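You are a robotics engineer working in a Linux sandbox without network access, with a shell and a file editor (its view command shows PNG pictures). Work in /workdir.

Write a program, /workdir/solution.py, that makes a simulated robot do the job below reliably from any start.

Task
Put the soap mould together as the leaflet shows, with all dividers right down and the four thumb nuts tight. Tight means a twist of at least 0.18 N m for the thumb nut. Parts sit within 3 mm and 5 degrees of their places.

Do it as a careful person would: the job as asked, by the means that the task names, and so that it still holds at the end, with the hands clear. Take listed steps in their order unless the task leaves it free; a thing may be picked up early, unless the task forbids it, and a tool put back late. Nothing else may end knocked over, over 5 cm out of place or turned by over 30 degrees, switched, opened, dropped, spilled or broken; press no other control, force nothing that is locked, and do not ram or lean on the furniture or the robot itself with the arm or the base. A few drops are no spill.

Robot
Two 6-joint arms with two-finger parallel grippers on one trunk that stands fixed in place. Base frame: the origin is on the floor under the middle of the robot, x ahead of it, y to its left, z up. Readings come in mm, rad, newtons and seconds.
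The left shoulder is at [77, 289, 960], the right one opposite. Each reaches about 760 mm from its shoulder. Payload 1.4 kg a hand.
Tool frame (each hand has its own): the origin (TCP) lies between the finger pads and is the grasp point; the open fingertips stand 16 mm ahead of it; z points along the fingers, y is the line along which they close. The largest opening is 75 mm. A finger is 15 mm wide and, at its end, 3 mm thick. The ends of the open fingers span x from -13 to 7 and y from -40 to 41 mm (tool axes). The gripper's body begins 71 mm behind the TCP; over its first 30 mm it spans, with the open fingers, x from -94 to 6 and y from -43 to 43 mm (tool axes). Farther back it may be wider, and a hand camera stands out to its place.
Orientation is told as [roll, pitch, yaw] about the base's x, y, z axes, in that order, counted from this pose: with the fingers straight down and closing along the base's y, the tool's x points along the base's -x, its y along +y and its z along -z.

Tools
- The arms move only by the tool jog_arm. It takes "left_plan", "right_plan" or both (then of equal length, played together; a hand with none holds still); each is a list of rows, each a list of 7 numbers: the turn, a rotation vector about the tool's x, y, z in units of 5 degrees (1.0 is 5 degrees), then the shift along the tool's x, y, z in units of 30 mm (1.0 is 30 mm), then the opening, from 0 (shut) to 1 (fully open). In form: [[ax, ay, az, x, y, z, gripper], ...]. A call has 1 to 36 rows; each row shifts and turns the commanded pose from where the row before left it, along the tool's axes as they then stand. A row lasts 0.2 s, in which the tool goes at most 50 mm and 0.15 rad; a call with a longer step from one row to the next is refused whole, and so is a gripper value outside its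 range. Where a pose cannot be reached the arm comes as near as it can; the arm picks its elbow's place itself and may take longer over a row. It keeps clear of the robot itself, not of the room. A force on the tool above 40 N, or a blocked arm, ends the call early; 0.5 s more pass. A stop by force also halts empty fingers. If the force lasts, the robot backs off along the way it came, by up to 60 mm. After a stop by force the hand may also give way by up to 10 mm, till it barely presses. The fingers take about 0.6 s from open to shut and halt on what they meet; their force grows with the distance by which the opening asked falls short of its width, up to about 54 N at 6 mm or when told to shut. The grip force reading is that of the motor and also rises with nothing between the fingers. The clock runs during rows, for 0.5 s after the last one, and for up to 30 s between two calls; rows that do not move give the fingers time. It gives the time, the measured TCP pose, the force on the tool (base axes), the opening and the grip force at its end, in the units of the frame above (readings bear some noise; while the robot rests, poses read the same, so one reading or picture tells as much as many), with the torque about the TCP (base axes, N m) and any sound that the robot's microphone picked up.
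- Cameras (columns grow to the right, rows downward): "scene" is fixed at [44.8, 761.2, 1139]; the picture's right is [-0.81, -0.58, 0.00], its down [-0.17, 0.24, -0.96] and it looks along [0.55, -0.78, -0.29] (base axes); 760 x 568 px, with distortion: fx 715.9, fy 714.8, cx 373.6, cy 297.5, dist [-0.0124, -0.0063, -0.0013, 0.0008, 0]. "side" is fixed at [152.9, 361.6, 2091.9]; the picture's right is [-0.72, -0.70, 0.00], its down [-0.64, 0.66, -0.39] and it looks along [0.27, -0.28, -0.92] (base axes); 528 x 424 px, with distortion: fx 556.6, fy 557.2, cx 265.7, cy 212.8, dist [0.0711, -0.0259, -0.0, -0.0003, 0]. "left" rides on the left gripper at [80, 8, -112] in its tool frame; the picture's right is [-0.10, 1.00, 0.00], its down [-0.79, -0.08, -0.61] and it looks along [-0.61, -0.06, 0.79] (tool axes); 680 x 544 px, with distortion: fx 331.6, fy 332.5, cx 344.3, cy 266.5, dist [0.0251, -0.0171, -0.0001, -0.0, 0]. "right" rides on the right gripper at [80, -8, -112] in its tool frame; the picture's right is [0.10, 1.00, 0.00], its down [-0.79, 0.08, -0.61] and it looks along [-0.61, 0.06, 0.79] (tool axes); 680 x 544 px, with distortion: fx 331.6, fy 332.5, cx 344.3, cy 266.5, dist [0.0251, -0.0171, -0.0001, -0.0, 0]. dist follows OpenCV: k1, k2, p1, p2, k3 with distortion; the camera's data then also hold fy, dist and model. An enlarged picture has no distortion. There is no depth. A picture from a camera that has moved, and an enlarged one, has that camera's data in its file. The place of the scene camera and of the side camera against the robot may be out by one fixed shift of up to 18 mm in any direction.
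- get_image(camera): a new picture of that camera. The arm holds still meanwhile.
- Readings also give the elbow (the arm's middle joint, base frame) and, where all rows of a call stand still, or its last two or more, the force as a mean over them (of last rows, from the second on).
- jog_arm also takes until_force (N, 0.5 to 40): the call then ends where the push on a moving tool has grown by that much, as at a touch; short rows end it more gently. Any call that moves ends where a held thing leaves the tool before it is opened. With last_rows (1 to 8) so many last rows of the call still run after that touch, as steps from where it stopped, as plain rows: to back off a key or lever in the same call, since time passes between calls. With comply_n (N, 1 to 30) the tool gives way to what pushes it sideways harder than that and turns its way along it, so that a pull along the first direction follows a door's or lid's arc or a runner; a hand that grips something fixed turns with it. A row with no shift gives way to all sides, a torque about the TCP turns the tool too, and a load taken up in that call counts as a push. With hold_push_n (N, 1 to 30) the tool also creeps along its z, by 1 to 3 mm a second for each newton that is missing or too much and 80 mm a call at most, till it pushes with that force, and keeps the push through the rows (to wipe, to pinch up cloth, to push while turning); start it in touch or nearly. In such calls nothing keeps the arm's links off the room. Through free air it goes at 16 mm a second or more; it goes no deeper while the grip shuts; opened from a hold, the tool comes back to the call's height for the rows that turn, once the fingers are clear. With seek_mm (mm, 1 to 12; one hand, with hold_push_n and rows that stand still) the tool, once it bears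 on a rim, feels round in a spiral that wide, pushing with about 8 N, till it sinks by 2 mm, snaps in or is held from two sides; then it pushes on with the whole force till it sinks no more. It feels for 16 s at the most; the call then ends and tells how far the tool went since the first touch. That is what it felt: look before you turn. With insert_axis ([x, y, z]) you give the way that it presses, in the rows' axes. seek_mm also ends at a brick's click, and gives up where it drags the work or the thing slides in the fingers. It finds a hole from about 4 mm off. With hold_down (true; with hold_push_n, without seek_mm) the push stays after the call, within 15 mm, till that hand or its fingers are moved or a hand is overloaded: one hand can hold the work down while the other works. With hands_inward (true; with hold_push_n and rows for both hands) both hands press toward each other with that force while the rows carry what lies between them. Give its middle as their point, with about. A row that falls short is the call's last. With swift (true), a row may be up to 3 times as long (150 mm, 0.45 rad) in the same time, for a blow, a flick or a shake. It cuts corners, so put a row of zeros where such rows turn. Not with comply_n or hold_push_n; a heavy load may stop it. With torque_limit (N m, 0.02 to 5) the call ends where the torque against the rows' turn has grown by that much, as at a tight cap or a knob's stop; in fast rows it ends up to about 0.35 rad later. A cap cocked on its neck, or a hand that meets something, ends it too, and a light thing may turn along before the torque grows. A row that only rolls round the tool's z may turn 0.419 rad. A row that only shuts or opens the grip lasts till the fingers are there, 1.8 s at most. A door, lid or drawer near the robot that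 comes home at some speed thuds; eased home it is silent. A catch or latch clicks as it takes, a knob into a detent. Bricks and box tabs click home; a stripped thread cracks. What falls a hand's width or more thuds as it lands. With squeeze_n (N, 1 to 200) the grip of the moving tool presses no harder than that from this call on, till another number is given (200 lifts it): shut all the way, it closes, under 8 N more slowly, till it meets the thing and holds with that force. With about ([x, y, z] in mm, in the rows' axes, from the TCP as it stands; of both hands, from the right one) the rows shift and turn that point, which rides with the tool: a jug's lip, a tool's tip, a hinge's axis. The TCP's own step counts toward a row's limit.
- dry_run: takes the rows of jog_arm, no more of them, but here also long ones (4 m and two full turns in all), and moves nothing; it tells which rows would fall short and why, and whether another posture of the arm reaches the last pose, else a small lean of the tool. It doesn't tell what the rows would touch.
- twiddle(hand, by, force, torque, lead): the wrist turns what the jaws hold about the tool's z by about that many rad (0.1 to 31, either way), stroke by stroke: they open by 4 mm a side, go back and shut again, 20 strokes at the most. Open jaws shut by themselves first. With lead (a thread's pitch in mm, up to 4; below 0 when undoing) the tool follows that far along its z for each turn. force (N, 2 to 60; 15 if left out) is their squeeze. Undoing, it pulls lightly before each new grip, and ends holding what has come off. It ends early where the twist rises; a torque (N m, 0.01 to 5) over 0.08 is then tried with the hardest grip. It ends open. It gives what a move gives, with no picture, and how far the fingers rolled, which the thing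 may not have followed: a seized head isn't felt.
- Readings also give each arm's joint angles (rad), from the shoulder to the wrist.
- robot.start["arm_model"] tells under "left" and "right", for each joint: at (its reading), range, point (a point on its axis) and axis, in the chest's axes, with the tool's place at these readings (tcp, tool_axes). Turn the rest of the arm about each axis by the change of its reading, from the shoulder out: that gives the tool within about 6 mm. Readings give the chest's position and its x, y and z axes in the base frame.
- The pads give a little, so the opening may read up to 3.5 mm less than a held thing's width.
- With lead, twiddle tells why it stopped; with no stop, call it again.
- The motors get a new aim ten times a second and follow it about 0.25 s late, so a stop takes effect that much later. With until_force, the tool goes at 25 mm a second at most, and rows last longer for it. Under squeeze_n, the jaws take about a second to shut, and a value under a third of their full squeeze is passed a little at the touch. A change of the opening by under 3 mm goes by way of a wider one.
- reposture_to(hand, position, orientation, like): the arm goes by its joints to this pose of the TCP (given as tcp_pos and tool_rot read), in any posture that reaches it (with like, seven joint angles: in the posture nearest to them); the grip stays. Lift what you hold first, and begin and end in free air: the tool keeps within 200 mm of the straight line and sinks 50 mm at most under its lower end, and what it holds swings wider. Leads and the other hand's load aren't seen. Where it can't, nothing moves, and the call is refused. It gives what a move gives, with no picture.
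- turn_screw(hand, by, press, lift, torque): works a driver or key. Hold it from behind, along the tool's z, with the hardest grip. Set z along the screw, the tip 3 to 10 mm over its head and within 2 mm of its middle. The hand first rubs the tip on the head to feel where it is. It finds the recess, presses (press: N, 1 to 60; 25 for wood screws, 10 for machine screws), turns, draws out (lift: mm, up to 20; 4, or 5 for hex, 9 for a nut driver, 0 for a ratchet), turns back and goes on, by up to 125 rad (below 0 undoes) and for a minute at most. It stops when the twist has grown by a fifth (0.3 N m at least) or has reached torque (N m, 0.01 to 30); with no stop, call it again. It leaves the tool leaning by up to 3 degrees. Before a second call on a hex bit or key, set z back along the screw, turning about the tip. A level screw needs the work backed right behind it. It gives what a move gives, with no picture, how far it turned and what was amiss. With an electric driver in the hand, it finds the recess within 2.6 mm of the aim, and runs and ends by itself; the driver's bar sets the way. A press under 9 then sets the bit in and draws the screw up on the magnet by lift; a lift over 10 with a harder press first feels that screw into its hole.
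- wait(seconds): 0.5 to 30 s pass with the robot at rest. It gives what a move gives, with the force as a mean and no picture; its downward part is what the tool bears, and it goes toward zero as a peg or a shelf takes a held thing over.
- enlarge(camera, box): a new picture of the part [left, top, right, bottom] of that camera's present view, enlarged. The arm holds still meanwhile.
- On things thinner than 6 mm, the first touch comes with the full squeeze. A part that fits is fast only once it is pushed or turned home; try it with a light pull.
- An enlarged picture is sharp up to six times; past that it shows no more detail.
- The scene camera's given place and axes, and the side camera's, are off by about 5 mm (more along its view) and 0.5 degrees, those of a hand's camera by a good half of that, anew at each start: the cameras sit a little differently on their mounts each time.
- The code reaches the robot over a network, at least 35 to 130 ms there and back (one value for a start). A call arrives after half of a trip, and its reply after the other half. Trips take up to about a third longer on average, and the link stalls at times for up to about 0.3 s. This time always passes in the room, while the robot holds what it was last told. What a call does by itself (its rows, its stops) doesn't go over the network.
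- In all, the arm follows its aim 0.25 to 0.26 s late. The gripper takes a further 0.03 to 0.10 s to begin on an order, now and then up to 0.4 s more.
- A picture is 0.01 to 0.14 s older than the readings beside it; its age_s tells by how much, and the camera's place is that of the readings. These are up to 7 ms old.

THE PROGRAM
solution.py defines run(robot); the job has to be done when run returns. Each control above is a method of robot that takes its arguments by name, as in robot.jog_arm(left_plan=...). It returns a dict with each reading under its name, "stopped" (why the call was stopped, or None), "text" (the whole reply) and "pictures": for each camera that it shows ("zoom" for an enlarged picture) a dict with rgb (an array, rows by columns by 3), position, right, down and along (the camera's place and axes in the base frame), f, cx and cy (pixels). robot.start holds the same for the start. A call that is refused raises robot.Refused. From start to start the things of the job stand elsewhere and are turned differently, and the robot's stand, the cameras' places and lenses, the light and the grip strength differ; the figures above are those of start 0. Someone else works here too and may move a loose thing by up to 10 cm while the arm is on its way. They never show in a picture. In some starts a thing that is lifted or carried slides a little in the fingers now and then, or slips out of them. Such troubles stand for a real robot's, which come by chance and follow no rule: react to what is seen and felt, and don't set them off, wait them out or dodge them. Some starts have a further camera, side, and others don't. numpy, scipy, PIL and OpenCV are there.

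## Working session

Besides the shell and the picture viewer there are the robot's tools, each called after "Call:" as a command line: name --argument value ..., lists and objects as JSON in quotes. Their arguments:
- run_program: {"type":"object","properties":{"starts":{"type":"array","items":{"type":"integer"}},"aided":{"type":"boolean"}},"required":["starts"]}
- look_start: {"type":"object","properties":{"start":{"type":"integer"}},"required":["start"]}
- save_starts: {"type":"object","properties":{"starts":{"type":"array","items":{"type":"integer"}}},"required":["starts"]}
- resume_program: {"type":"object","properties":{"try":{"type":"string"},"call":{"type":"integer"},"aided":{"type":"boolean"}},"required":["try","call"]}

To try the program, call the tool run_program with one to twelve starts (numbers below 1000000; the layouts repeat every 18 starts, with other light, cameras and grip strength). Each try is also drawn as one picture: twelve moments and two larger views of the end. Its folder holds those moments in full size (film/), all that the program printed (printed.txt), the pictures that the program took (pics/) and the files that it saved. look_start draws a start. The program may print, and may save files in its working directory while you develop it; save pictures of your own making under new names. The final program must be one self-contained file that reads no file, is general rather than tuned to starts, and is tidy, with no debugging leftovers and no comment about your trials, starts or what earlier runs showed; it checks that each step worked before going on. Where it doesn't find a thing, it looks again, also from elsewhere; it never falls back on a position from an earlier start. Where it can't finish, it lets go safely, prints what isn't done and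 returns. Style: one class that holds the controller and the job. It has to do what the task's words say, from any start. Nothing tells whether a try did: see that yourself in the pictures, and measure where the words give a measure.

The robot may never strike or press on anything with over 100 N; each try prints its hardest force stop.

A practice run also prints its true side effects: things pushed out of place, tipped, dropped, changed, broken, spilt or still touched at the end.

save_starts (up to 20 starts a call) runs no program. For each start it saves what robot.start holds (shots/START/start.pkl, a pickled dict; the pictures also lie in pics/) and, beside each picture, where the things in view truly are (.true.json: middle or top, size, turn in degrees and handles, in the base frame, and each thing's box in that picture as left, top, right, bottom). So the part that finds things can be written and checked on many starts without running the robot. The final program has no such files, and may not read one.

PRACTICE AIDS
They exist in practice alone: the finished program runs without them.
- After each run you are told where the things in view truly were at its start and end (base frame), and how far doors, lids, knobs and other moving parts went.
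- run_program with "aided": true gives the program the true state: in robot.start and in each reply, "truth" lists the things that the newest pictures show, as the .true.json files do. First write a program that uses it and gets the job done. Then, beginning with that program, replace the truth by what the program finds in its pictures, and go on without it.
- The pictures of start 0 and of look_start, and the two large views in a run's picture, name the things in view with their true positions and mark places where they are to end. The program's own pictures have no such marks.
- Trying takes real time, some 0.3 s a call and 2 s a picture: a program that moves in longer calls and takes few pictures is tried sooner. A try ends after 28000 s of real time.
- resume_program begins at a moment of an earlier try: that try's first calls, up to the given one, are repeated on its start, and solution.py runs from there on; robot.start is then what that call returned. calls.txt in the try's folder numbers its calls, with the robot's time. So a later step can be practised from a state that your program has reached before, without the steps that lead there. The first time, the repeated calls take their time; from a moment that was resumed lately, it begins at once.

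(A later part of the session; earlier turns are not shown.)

View /workdir/v/a.jpg

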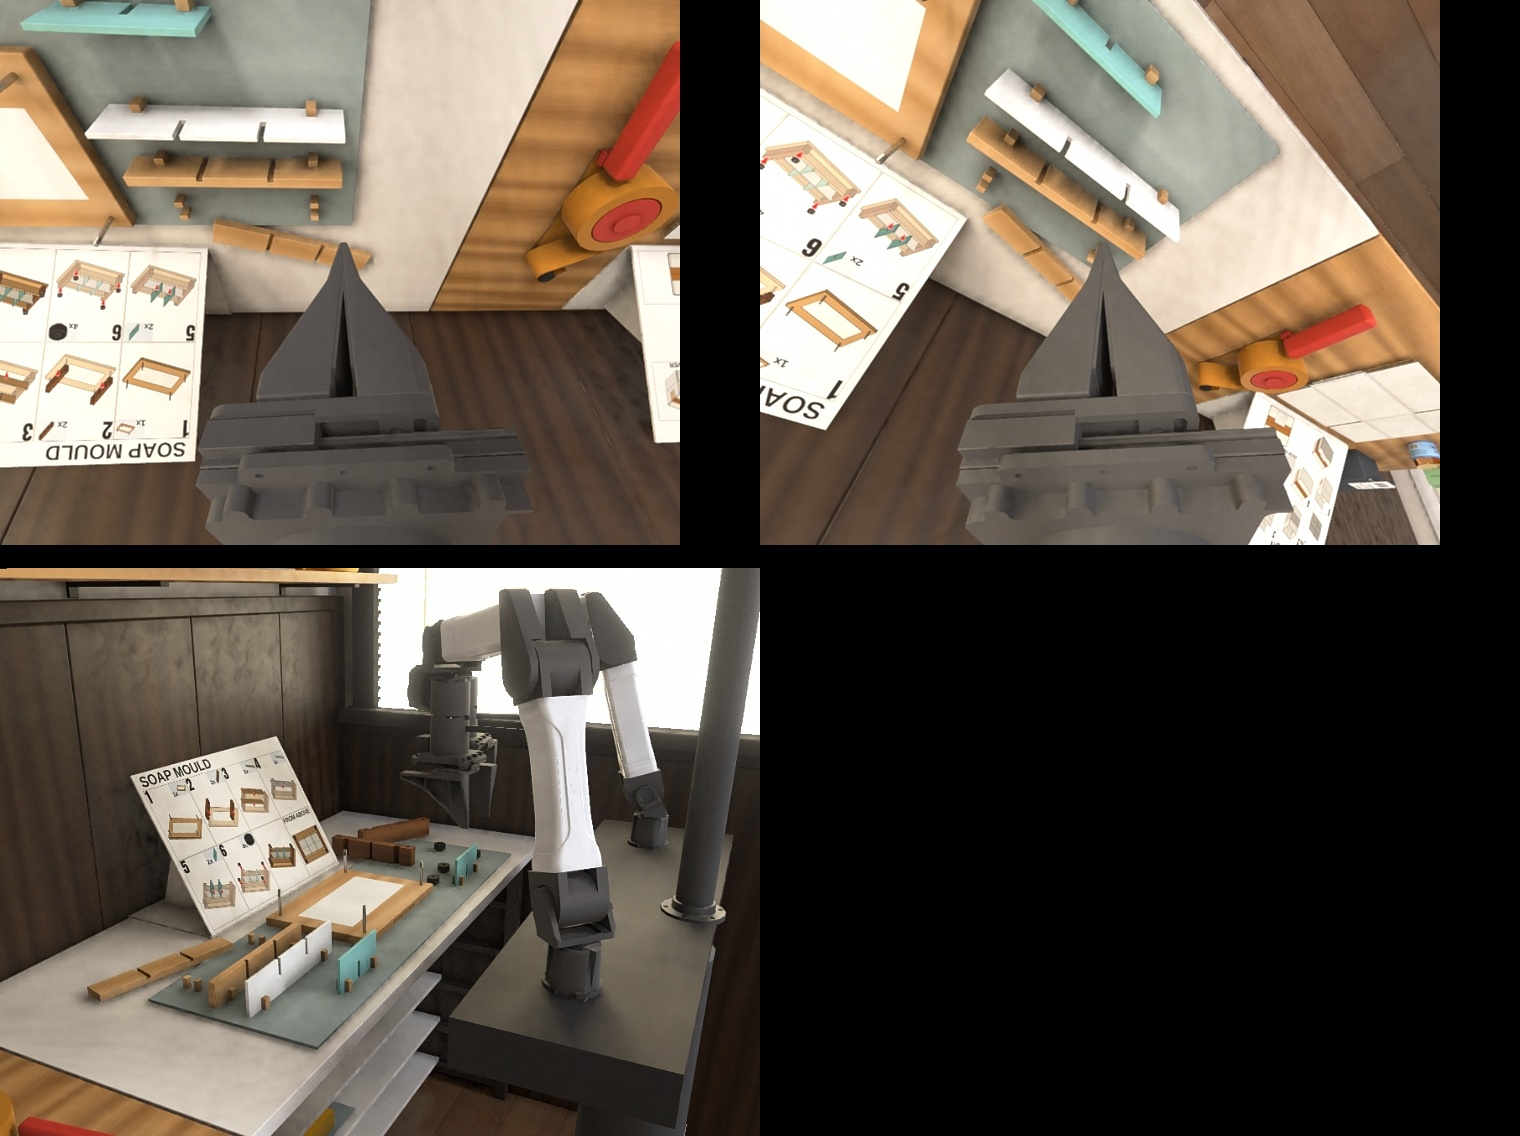

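```bash
cd /workdir && wc -l src/*.py dev/*.py && cat build.py && cat src/10_geometry.py
```

```text
   509 src/10_geometry.py
   147 src/20_state.py
   202 src/30_vision.py
   197 src/40_finding.py
   171 src/50_motion.py
    74 src/60_survey.py
    90 src/70_base.py
   143 src/80_planning.py
   133 src/85_handling.py
   144 src/86_fitting.py
   120 src/87_nuts.py
   139 src/90_job.py
    72 dev/common.py
     6 dev/e1.py
    13 dev/e2.py
     5 dev/e3.py
    34 dev/e4.py
    45 dev/e5.py
     6 dev/full.py
  2250 total
import glob,sys,py_compile
s=''.join(open(f).read() for f in sorted(glob.glob('/workdir/src/*.py')))
open('/workdir/tools/core.py','w').write(s)
if len(sys.argv)>1: s+='\n'+open('/workdir/dev/common.py').read()+'\n'+open(sys.argv[1]).read()
open('/workdir/solution.py','w').write(s);compile(s,'solution.py','exec')
"""Puts the soap mould together with two soft arms and their hand cameras.

One Kalman filter holds the errors of both arms and the poses of all parts. Every picture
refines it by fitting the parts' known edges, so that the hands can be placed relative to the
parts far better than their readings allow. Lengths are in mm and angles in rad.
"""
import contextlib
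import itertools

import cv2
import numpy as np
from scipy.linalg import block_diag
from scipy.spatial import ConvexHull, KDTree
from scipy.spatial.transform import Rotation

X, Y, Z = np.eye(3)
PIVOT = np.array([450.0, 0.0, 780.0])  # small motions are written as twists about this point


class Record:
    """A plain bundle of named values."""

    def __init__(self, **values):
        vars(self).update(values)


# ---------------------------------------------------------------------------- rigid motions

def turn(axis, angle):
    x, y, z = axis
    cross = np.array([[0, -z, y], [z, 0, -x], [-y, x, 0]])
    return np.eye(3) + np.sin(angle) * cross + (1 - np.cos(angle)) * cross @ cross


def frame(position=(0, 0, 0), rotation=np.eye(3)):
    pose = np.eye(4)
    pose[:3, :3], pose[:3, 3] = rotation, position
    return pose


def inverse(pose):
    return frame(-pose[:3, :3].T @ pose[:3, 3], pose[:3, :3].T)


def carry(pose, points):
    return np.asarray(points) @ pose[:3, :3].T + pose[:3, 3]


def shifted(pose, by):
    return frame(by) @ pose


def stepped(pose, step):
    """The pose after a shift and a turn, both given in its own axes."""
    return pose @ frame(step[:3], Rotation.from_rotvec(step[3:]).as_matrix())


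def step_between(start, end):
    change = inverse(start) @ end
    return np.r_[change[:3, 3], Rotation.from_matrix(change[:3, :3]).as_rotvec()]


def twist_of_step(pose):
    """The matrix that turns a small step in the pose's own axes into a twist."""
    rotation = pose[:3, :3]
    lever = np.cross(pose[:3, 3] - PIVOT, rotation.T).T
    return np.block([[rotation, lever], [np.zeros((3, 3)), rotation]])


def unit(vectors):
    return vectors / (np.linalg.norm(vectors, axis=-1, keepdims=True) + 1e-12)


def heading(pose):
    return np.arctan2(pose[1, 0], pose[0, 0])


def wrapped(angle, period=2 * np.pi):
    return (angle + period / 2) % period - period / 2


# ---------------------------------------------------------------------------- the arms

DOWN = np.diag([-1.0, 1.0, -1.0])  # the tool's axes at roll = pitch = yaw = 0
WRIST_TO_TCP = np.array([44.0, 0.0, 166.3])
UPPER_ARM, FOREARM, WRIST = 264.0, np.array([245.0, 0.0, 60.0]), 74.0
JOINTS = [0, 1, 3, 4, 5, 6]  # the readings that belong to moving joints
LOWEST = np.array([-2.58, -1.535, 0.42, -1.535, 0.035, -2.059])
HIGHEST = np.array([3.0, 2.059, 3.05, 1.535, 3.106, 2.059])
LINK_MASSES = np.array([1.47, 0.98, 0.47, 0.4, 0.9])
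STIFFNESS = np.array([80, 80, 80, 10, 10, 10]) * 1000.0  # N mm per rad
LAG = np.array([[8, 22, 12, 13, 13, 14], [-8, -31, -18, -11, -13, -13]]) / 1000  # forth, back
WOBBLE = np.array([1.0, 1.2, 1.5, 2.0, 2.0, 2.0]) / 1000
OPENING = 75.0


def tool_pose(position, roll_pitch_yaw):
    return frame(position, Rotation.from_euler('xyz', roll_pitch_yaw).as_matrix() @ DOWN)


def chain(side, q):
    """The tool's pose and each joint's point and axis; side is 1 on the left, -1 on the right."""
    swing = turn(Z, -side * q[0])
    pitched = swing @ turn(Y, q[1] + q[2] + q[3] - np.pi)
    rolled = pitched @ turn(X, side * (q[4] - np.pi / 2))
    root = np.array([60.0, 300.0 * side, 960.0])
    shoulder = root + 20 * swing[:, 0]
    elbow = shoulder + swing @ turn(Y, q[1]) @ (UPPER_ARM * Z)
    wrist = elbow + swing @ turn(Y, q[1] + q[2] - np.pi / 2) @ FOREARM
    hand = wrist - WRIST * pitched[:, 2]
    rotation = rolled @ turn(Z, side * q[5]) @ DOWN
    points = np.array([root, shoulder, elbow, wrist, hand, hand])
    axes = np.array([-side * Z, *[swing[:, 1]] * 3, side * pitched[:, 0], side * rolled[:, 2]])
    return frame(hand + rotation @ WRIST_TO_TCP, rotation), points, axes


def joints_for(side, pose):
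    """The joint angles for a pose or an array of poses; NaN where the arm is too short."""
    hand = pose[..., :3, 3] - pose[..., :3, :3] @ WRIST_TO_TCP - [60, 300 * side, 960]
    x, y, z = np.moveaxis(hand, -1, 0)
    east, north, up = np.moveaxis(pose[..., :3, :3] @ DOWN, (-2, -1), (0, 1))
    swing = np.arctan2(y, x)
    ahead, across = (np.cos(swing) * a + np.sin(swing) * b for a, b in ((east, north), (north, -east)))
    pitch, roll = np.arctan2(ahead[2], up[2]), np.arcsin(np.clip(-across[2], -1, 1))
    out, height = np.hypot(x, y) - 20 + WRIST * np.sin(pitch), z + WRIST * np.cos(pitch)
    span, forearm = np.hypot(out, height), np.linalg.norm(FOREARM)
    span = np.where((150 < span) & (span < UPPER_ARM + forearm), span, np.nan)
    bend = np.arccos((span ** 2 - UPPER_ARM ** 2 - forearm ** 2) / (2 * UPPER_ARM * forearm))
    shoulder = np.arctan2(out, height) - np.arctan2(forearm * np.sin(bend),
                                                    UPPER_ARM + forearm * np.cos(bend))
    elbow = bend + np.arctan2(FOREARM[2], FOREARM[0])
    return np.stack([-side * swing, shoulder, elbow, pitch + np.pi - shoulder - elbow,
                     side * roll + np.pi / 2, side * np.arctan2(across[0], across[1])], -1)


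def jacobian(points, axes, about):
    return np.vstack([np.cross(axes, about - points).T, axes.T])


def gravity_torques(pose, points, axes):
    centres = np.vstack([(points[1:4] + points[2:5]) / 2, points[4], carry(pose, [-44, 0, -100])])
    weights = -9.81e-3 * LINK_MASSES[:, None] * Z
    return np.array([0.0] + [axes[j] @ np.cross(centres[j - 1:] - points[j], weights[j - 1:]).sum(0)
                             for j in range(1, 6)])


def friction_scale(side, q):
    """The shoulder's friction grows with the weight that it bears."""
    return np.r_[1, (gravity_torques(*chain(side, q))[1] + 2) / 12.2, np.ones(4)]


def corners(low, high):
    return np.array(list(itertools.product(*zip(low, high))), float)


def finger_piece(*levels):
    return np.array([(x, y, z) for z, back, thickness in levels
                     for x in (back, 7) for y in (0, thickness)], float)


# Convex pieces in the tool's axes; a finger's y counts outward from its pad.
FINGER = [finger_piece((16, -8, 3), (0, -17, 5)), finger_piece((0, -17, 5), (-30, -46, 16)),
          finger_piece((-30, -46, 16), (-58, -94, 24), (-71, -94, 24))]
PALM = corners((-94, -48, -101), (7, 48, -66))
MOTOR = corners((-80, -32, -250), (-10, 32, -101))
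CAMERA = corners((64, -26, -150), (116, 26, -106))
FINGER_PLANES, BODY_PLANES = ([np.unique(ConvexHull(piece).equations.round(6), axis=0) for piece in group]
                              for group in (FINGER, (PALM, MOTOR, CAMERA)))


def distance(points, pieces):
    """About how far the nearest of the points is from convex pieces given by their planes."""
    return min((points @ planes[:, :3].T + planes[:, 3]).max(1).min(initial=999) for planes in pieces)


def box_distance(points, boxes):
    return np.maximum(boxes[:, :1] - points, points - boxes[:, 1:]).max(2).min(initial=999)


def between(start, end, share):
    """The pose that lies this share of the straight way from start to end."""
    return stepped(start, share * step_between(start, end))


def eased(count):
    """Shares of a way that begin and end gently."""
    return (1 - np.cos(np.linspace(0, np.pi, int(np.ceil(count)) + 2)[1:])) / 2


# ---------------------------------------------------------------------------- the kit

TABLE, BOARD, PLATE = 740.0, 746.0, 15.5  # heights of table and board, thickness of the base
STUDS = np.array([(121, 82), (-121, 82), (-121, -82), (121, -82)], float)
STUD_TOP, WALL_TOP, DIVIDER_TOP = 49.5, 40.0, 56.0  # above the base
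PEGS = [(along + a * spacing, across + b * (thickness / 2 + 5.5))
        for along, across, spacing, thickness in [(-295, -20, 82, 5), (-295, 40, 82, 12),
                                                  (-295, 100, 82, 12), (-240, -100, 42.5, 5),
                                                  (240, -100, 42.5, 5)]
        for a in (-1, 1) for b in (-1, 1)]
WEIGHTS = {'end': 1.0, 'side': 0.55, 'long divider': 0.6, 'short divider': 0.3, 'nut': 0.15}  # N

# In the board's axes (x to the right, y away from the robot): the leaflet's easel and the wall.
LEAFLET = np.array([(x, 155 + 0.72 * z, z) for x in range(-235, 226, 10) for z in range(0, 271, 10)])
WALL = 570.0

# Mean and spread of (log brightness, log red/green, log blue/green) against the board's colour.
COLOURS = {
    'board': ((-0.08, 0, 0), (0.24, 0.028, 0.035)),
    'table': ((0.3, 0.08, -0.01), (0.22, 0.025, 0.03)),
    'white': ((0.45, 0.04, 0.05), (0.24, 0.03, 0.04)),
    'pine': ((-0.1, 0.28, -0.31), (0.32, 0.05, 0.08)),
    'brown': ((-0.7, 0.41, -0.33), (0.28, 0.07, 0.11)),
    'teal': ((0.05, -0.26, 0.05), (0.28, 0.07, 0.04)),
    'black': ((-1.05, 0.13, -0.07), (0.35, 0.05, 0.06)),
    'brass': ((-0.4, 0.22, -0.75), (0.35, 0.08, 0.2))}
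CLASSES = list(COLOURS)


def prism_edges(outline, low, high, bevel, axes=np.eye(3)):
    """Edges as (start, end, one face's normal, the other's, bevel) of an extruded outline."""
    outline = np.c_[outline, np.zeros(len(outline))]
    normals = unit(np.cross(np.roll(outline, -1, 0) - outline, Z))
    edges = []
    for i, (start, end) in enumerate(zip(outline, np.roll(outline, -1, 0))):
        edges.append((start + high * Z, end + high * Z, normals[i], Z))
        edges.append((start + low * Z, end + low * Z, normals[i], -Z))
        if np.cross(normals[i - 1], normals[i])[2] > 0:
            edges.append((start + low * Z, start + high * Z, normals[i - 1], normals[i]))
    return [(*(axes @ vector for vector in edge), bevel) for edge in edges]


def mark_edges(outline, height, way=1):
    """The edges of a patch (or, running clockwise, of a hole) in a face that looks up or down."""
    outline = np.c_[outline, np.full(len(outline), height)]
    return [(start, end, way * Z, way * Z, 0) for start, end in zip(outline, np.roll(outline, -1, 0))]


def circle(radius, centre=(0, 0), count=16):
    angles = np.arange(count) * 2 * np.pi / count
    return centre + radius * (1 + 3.3 / count ** 2) * np.c_[np.cos(angles), np.sin(angles)]


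def oblong(length, width, notches=()):
    """The outline of a rectangle with notches (place, width, depth) in its +y side."""
    a, b = length / 2, width / 2
    outline = [(-a, -b), (a, -b), (a, b)]
    for x, gap, depth in sorted(notches, reverse=True):
        outline += [(x + gap / 2, b), (x + gap / 2, b - depth), (x - gap / 2, b - depth),
                    (x - gap / 2, b)]
    return np.array(outline + [(-a, b)])


def box_skin(low, high, spacing):
    """Points all over the surface of a box."""
    steps = [np.linspace(a, b, int(np.ceil((b - a) / spacing)) + 1) for a, b in zip(low, high)]
    grid = np.stack(np.meshgrid(*steps), -1).reshape(-1, 3)
    return grid[((grid == low) | (grid == high)).any(1)]


def make_shape(painted, boxes, bounds):
    """A part's model: samples along its coloured edges, boxes that fill it and a box around it."""
    rows = []
    for colour, edges in painted:
        for start, end, first, second, bevel in edges:
            length = np.linalg.norm(end - start)
            count = int(np.clip(round(length / 3), 1, 70))
            spread = ((np.arange(count) + 0.5) / count - 0.5) * max(0.3, 1 - 2 / length)
            centres = (start + end) / 2 + spread[:, None] * (end - start)
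            centres -= bevel * (first + second) / (1 + first @ second)
            same = np.r_[unit(end - start), first, second, bevel, CLASSES.index(colour)]
            rows.append(np.c_[centres, np.tile(same, (count, 1))])
    rows, bounds = np.vstack(rows), np.array(bounds, float)
    facing = (rows[:, 6:9] * rows[:, 9:12]).sum(1)
    return Record(colour=painted[0][0], centres=rows[:, :3], along=rows[:, 3:6], first=rows[:, 6:9],
                  second=rows[:, 9:12], bevel=rows[:, 12], colours=rows[:, 13].astype(int),
                  mark=facing > 0.999, sharp=facing < 0.5, boxes=np.array(boxes, float),
                  bounds=bounds, size=bounds[1] - bounds[0], corners=corners(*bounds),
                  skin=box_skin(*bounds, 5))


def bar_shape(colour, length, width, depth, notches, bevel, axes=np.eye(3), holes=()):
    a, b, c = length / 2, width / 2, depth / 2
    cuts = [-a] + [x + way * gap / 2 for x, gap, _ in sorted(notches) for way in (-1, 1)] + [a]
    boxes = [((-a, -b, -c), (a, b - notches[0][2], c))]
    boxes += [((start, -b, -c), (end, b, c)) for start, end in zip(cuts[::2], cuts[1::2])]
    turned = np.sort(np.array([((-a, -b, -c), (a, b, c)), *boxes]) @ axes.T, 1)
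    edges = prism_edges(oblong(length, width, notches), -c, c, bevel, axes)
    for x, way in itertools.product(holes, (1, -1)):
        edges += mark_edges(circle(3.8, (x, 0), 8)[::-1], way * c, way)
    return make_shape([(colour, edges)], turned[1:], turned[0])


def kit_shapes():
    """Bars have x along them, z upward and their grooves in the +y face."""
    plate, board = ((-140, -100, -PLATE), (140, 100, 0)), ((-430, -140, -6), (430, 140, 0))
    studs = [((x - 3, y - 3, 0), (x + 3, y + 3, STUD_TOP)) for x, y in STUDS]
    pegs = [((x - 6, y - 5, 0), (x + 6, y + 5, 18)) for x, y in PEGS]
    knob = [((-a, -b, -3.7), (a, b, 8.5)) for a, b in ((11.8, 4.5), (8.9, 8.9), (4.5, 11.8))]
    shapes = {
        'board': make_shape([('board', prism_edges(oblong(860, 280), -6, 0, 1))], [board, *pegs], board),
        'base': make_shape([('pine', prism_edges(oblong(280, 200), -PLATE, 0, 1.3)),
                            ('white', mark_edges(oblong(218, 107.4), 0))], [plate, *studs], plate),
        'end': bar_shape('brown', 190, 22, 40, [(-60.4, 12.9, 6), (0, 6, 6), (60.4, 12.9, 6)], 0.9,
                         holes=(-82, 82)),
        'side': bar_shape('pine', 231, 11.8, 40, [(-37.5, 6, 5), (37.5, 6, 5)], 0.7),
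        'long divider': bar_shape('white', 231, 56, 5, [(-37.5, 6, 28), (37.5, 6, 28)], 0.6,
                                  turn(X, np.pi / 2)),
        'short divider': bar_shape('teal', 118, 56, 5, [(0, 6.1, 28.5)], 0.6, turn(X, -np.pi / 2)),
        'nut': make_shape([('black', prism_edges(circle(12.75, count=20), -3.7, 8.5, 0)
                            + mark_edges(circle(3.15, count=8)[::-1], 8.5)),
                           ('brass', prism_edges(circle(8), -8.5, -3.7, 0))],
                          [*knob, ((-6, -6, -8.5), (6, 6, 0))], ((-13, -13, -8.5), (13, 13, 8.5)))}
    for name in ('board', 'base'):
        shapes[name].skin = np.vstack([box_skin(*box, 6) for box in shapes[name].boxes[1:]])
    nut = shapes['nut']
    nut.corners = np.vstack([np.c_[circle(radius, count=10), np.full(10, height)]
                             for radius, height in ((12.5, 8.5), (12.5, -3.7), (7.8, -8.5))])
    nut.skin = np.vstack([nut.corners, 8.5 * Z])
    for name, shape in shapes.items():  # the edges by which a part differs from itself turned over
        shape.flip = frame(4.8 * Z * (name == 'nut'), turn(X, np.pi))
        shape.detail = KDTree(shape.centres).query(carry(shape.flip, shape.centres))[0] > 2.2
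    return shapes


SHAPES = kit_shapes()

# The leaflet's order, with each part's places on the base.
PLACES = {
    'end': [frame((121 * way, 0, 20), turn(Z, way * np.pi / 2)) for way in (1, -1)],
    'side': [frame((0, -60.4, 20)), frame((0, 60.4, 20), turn(Z, np.pi))],
    'long divider': [frame((0, 0, 28))],
    'short divider': [frame((37.5 * way, 0, 28), turn(Z, np.pi / 2)) for way in (1, -1)],
    'nut': [frame((x, y, WALL_TOP + 8.5)) for x, y in STUDS]}
GUIDES = {'side': 'end', 'long divider': 'end', 'short divider': 'side'}
GATES = {'end': [STUD_TOP], 'side': [WALL_TOP], 'long divider': [WALL_TOP],  # lifts where it can catch
         'short divider': [DIVIDER_TOP, WALL_TOP, 28], 'nut': [STUD_TOP - WALL_TOP]}
SLIDES = [(5, 0, 0), (-5, 0, 0), (0, 5, 0), (0, -5, 0), (0, 0, 0.1), (0, 0, -0.1)]  # in the fingers
NUT_OPENING, TIGHT = 37.0, 0.29  # mm; N m, well over the least twist that counts as tight
SEARCH_ORDER = ['short divider', 'long divider', 'side', 'end', 'nut']

SYMMETRIES = {kind: [frame(rotation=turn(axis, 2 * np.pi * k / count)) for k in range(count)]
              for kind, axis, count in [('end', Y, 2), ('side', Y, 2), ('long divider', Z, 2),
                                        ('short divider', Z, 2), ('nut', Z, 18)]}

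# Joint readings, alike for both arms, from which the hands look over the table.
OUTLOOKS = [joints_for(1, tool_pose(position, np.radians(angles))) for position, angles in [
    ((330, 130, 1040), (0, -15, -15)), ((370, 110, 970), (-15, -12, 25)),
    ((420, 370, 1020), (0, -20, 10)), ((290, 360, 1000), (0, 5, 35)),
    ((380, 190, 960), (0, -5, -60)), ((400, 250, 990), (-12, -12, 50))]]
SEARCHES = [(0, 1, 2, 3), (4, 5, 2, 0)]
MEETINGS = np.array([tool_pose(position, np.radians(angles)) for position in itertools.product(
    (330, 400), (-70, 0, 70), (930,)) for angles in itertools.product(
    range(-80, 81, 20), range(-80, 81, 20), range(-100, 101, 25))])  # where a hand offers a part
PARKED = joints_for(1, tool_pose((300, 330, 1000), np.radians((0, -10, 0))))


def hand_gap(points, width):
    """The gap between points, given in the tool's axes, and a hand that is open this wide."""
    near = points[np.all((points > (-150, -110, -290)) & (points < (160, 110, 60)), 1)]
    low = near[near[:, 2] > -110]
    return min(distance(near, BODY_PLANES),
               distance(np.c_[low[:, 0], abs(low[:, 1]) - width / 2, low[:, 2]], FINGER_PLANES))


def hand_skin(width):
    """Points all over a hand that is open this wide."""
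    finger = np.vstack([np.linspace(a, b, 5) for piece in FINGER for a, b in itertools.combinations(piece, 2)])
    finger = np.unique((finger / 2).round() * 2, axis=0) + width / 2 * Y
    return np.vstack([finger, finger * [1, -1, 1], *[box_skin(box[0], box[-1], 20) for box in (PALM, MOTOR, CAMERA)]])


def nut_holds():
    for about, lean in itertools.product(SYMMETRIES['nut'], np.radians(np.arange(-180, 180, 15))):
        room = (7.5 if np.cos(lean) > 0 else 4.5) - 8 * abs(np.sin(lean))  # under the fingertips
        beyond = np.clip(room / max(abs(np.cos(lean)), 0.1), 3, 6.5)
        pad = about @ frame(2.5 * Z, turn(Y, lean) @ DOWN) @ frame((beyond - 8) * Z)
        yield pad, 25, 2 * min(abs(lean + 0.26), abs(abs(lean) - np.pi) + 0.5)


def bar_holds(kind):
    shape = SHAPES[kind]
    places = {'end': (0, 18, 36, 80), 'side': (0, 18, 56, 76, 98), 'long divider': (0, 18, 58, 80),
              'short divider': (0, 26, 34)}[kind]
    for quarter, along, half, lean, depth in itertools.product(
            range(4), sorted({way * x for x in places for way in (1, -1)}), (0, 1),
            np.radians(np.arange(-48, 49, 12)), (13, 7, 2, -4)):
        width, height = shape.size[[1 + quarter % 2, 2 - quarter % 2]]
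        if min(0, height - 15) <= depth < height - 8:
            pad = frame(rotation=turn(X, quarter * np.pi / 2)) @ frame(
                (along, 0, height / 2 - depth), turn(Y, lean) @ turn(Z, half * np.pi) @ DOWN)
            if distance(carry(inverse(pad), shape.skin[::7]) + 8 * Z, BODY_PLANES) > 6:
                yield pad, width, abs(along) / 50 + 1.5 * abs(lean) + (13 - depth) ** 2 / 80


def holds_of(kind):
    """The ways to hold a part, as the tool's poses in the part's axes.

    Where the arm is too short for a bar, the hand comes at it rolled about the bar's length.
    """
    pads, widths, costs = map(np.array, zip(*(nut_holds() if kind == 'nut' else bar_holds(kind))))
    rolls = np.radians(np.arange(-42, 43, 6) if kind != 'nut' else [0])
    rolled = np.repeat(pads[:, None], len(rolls), 1)
    rolled[..., :3, :3] = np.array([turn(X, roll) for roll in rolls]) @ rolled[..., :3, :3]
    return Record(tools=pads @ frame(-8 * Z), rolled=rolled @ frame(-8 * Z), rolls=rolls,
                  widths=widths, costs=costs)


HOLDS = {kind: holds_of(kind) for kind in PLACES}
REGRIP = 2.0  # the cost of putting a part down on its way, against that of awkward holds


def resting(kind, x, y, floor, angle=0.0, lying=0):
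    """The poses in which a part may rest on a level face, the likeliest first."""
    if kind == 'nut':
        turns = [np.eye(3), turn(X, np.pi)]
        turns += [turn(Z, k * np.pi / 4) @ turn(X, tilt) for tilt in (0.76, np.pi / 2) for k in range(8)]
    else:
        turns = [turn(Z, angle) @ turn(X, (lying + half) * np.pi / 2) for half in (0, 2)]
    return [frame((x, y, floor - (SHAPES[kind].corners @ each[2]).min()), each) for each in turns]


def cheapest(costs, count):
    """The indices of the lowest finite costs in an array."""
    order = np.argsort(costs, axis=None)[:count]
    order = order[np.isfinite(costs.flat[order])]
    return order if costs.ndim == 1 else zip(*np.unravel_index(order, costs.shape))


# ---------------------------------------------------------------------------- pictures

CELL, PLAN_CORNER, PLAN_CELLS = 2.5, np.array([200.0, -640.0]), (272, 512)  # the table from above


def colour_features(rgb):
    logs = np.log(np.asarray(rgb, np.float32) + 4)
    return np.stack([logs.mean(-1), logs[..., 0] - logs[..., 1], logs[..., 2] - logs[..., 1]], -1)


def likeness(features, classes, shade=1.0):
    """How well colour features suit the given classes, from 0 to 1; shade excuses darkness."""
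    means, spreads = np.array(list(COLOURS.values()), np.float32).transpose(1, 0, 2)
    misses = (features - means[classes]) / spreads[classes]
    misses[misses[..., 0] < 0] /= np.float32([shade, shade ** 0.5, shade ** 0.5])
    return np.exp(-0.2 * np.square(misses).sum(-1))


def pixels(view, camera_points):
    depth = np.maximum(camera_points[..., 2:], 1)
    return camera_points[..., :2] / depth * view.focal + view.centre


def sample(image, places, border=cv2.BORDER_REPLICATE):
    """The image's values at a 2-D array of pixel places."""
    return cv2.remap(image, places.astype(np.float32), None, cv2.INTER_LINEAR, borderMode=border)


def contour(shape, eye):
    """A shape's edge points as seen from eye, their outward normals and which of them show."""
    sight = unit(eye - shape.centres)
    first, second = (sight * shape.first).sum(1), (sight * shape.second).sum(1)
    middle, outward = unit(shape.first + shape.second), unit(np.cross(shape.along, sight))
    outward *= np.where((outward * middle).sum(1) < 0, -1, 1)[:, None]
    outward[shape.mark] = np.cross(shape.along[shape.mark], Z)
    outline = (first > 0) != (second > 0)
    crease = (first > 0.12) & (second > 0.12) & (shape.mark | shape.sharp)
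    points = shape.centres + shape.bevel[:, None] * np.where(outline[:, None], outward, middle)
    return points, outward, outline, crease


def hidden(points, eye, solids):
    """Which of the points lie behind one of the solids, each given as (pose, boxes)."""
    behind = np.zeros(len(points), bool)
    for pose, boxes in solids:
        back = inverse(pose)
        local = carry(back, points).astype(np.float32)
        slowness = 1 / (unit(carry(back, eye) - local) + 1e-7).astype(np.float32)
        near = (boxes[:, :1].astype(np.float32) + 0.3 - local) * slowness
        far = (boxes[:, 1:].astype(np.float32) - 0.3 - local) * slowness
        enter, leave = np.minimum(near, far).max(2), np.maximum(near, far).min(2)
        behind |= ((enter < leave) & (leave > 0.5)).any(0)
    return behind



def footprint(length, width, angle, radius):
    """A rectangle's share of each cell of a square patch of the plan."""
    x, y = np.mgrid[-radius:radius + 1, -radius:radius + 1] * CELL
    along, across = x * np.cos(angle) + y * np.sin(angle), y * np.cos(angle) - x * np.sin(angle)
    inside = np.minimum(length / 2 - abs(along), width / 2 - abs(across))
    return np.clip(inside / CELL + 0.5, 0, 1).astype(np.float32)


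def correlate(plan, weights):
    return cv2.filter2D(plan, -1, weights / weights.sum(), borderType=cv2.BORDER_CONSTANT)


def peaks(scores, angles, count, apart):
    """The best (score, x, y, angle) of a stack of plans, no two of them close together."""
    best, which, found = scores.max(0), scores.argmax(0), []
    for _ in range(count):
        cell = np.unravel_index(best.argmax(), best.shape)
        angle = angles[which[cell]]
        found.append((best[cell], *(PLAN_CORNER + CELL * np.array(cell)), angle))
        near = cv2.boxPoints((tuple(map(float, cell[::-1])), (apart[1] / CELL, apart[0] / CELL),
                              -np.degrees(angle)))
        cv2.fillConvexPoly(best, near.round().astype(np.int32), -1)
    return found
```

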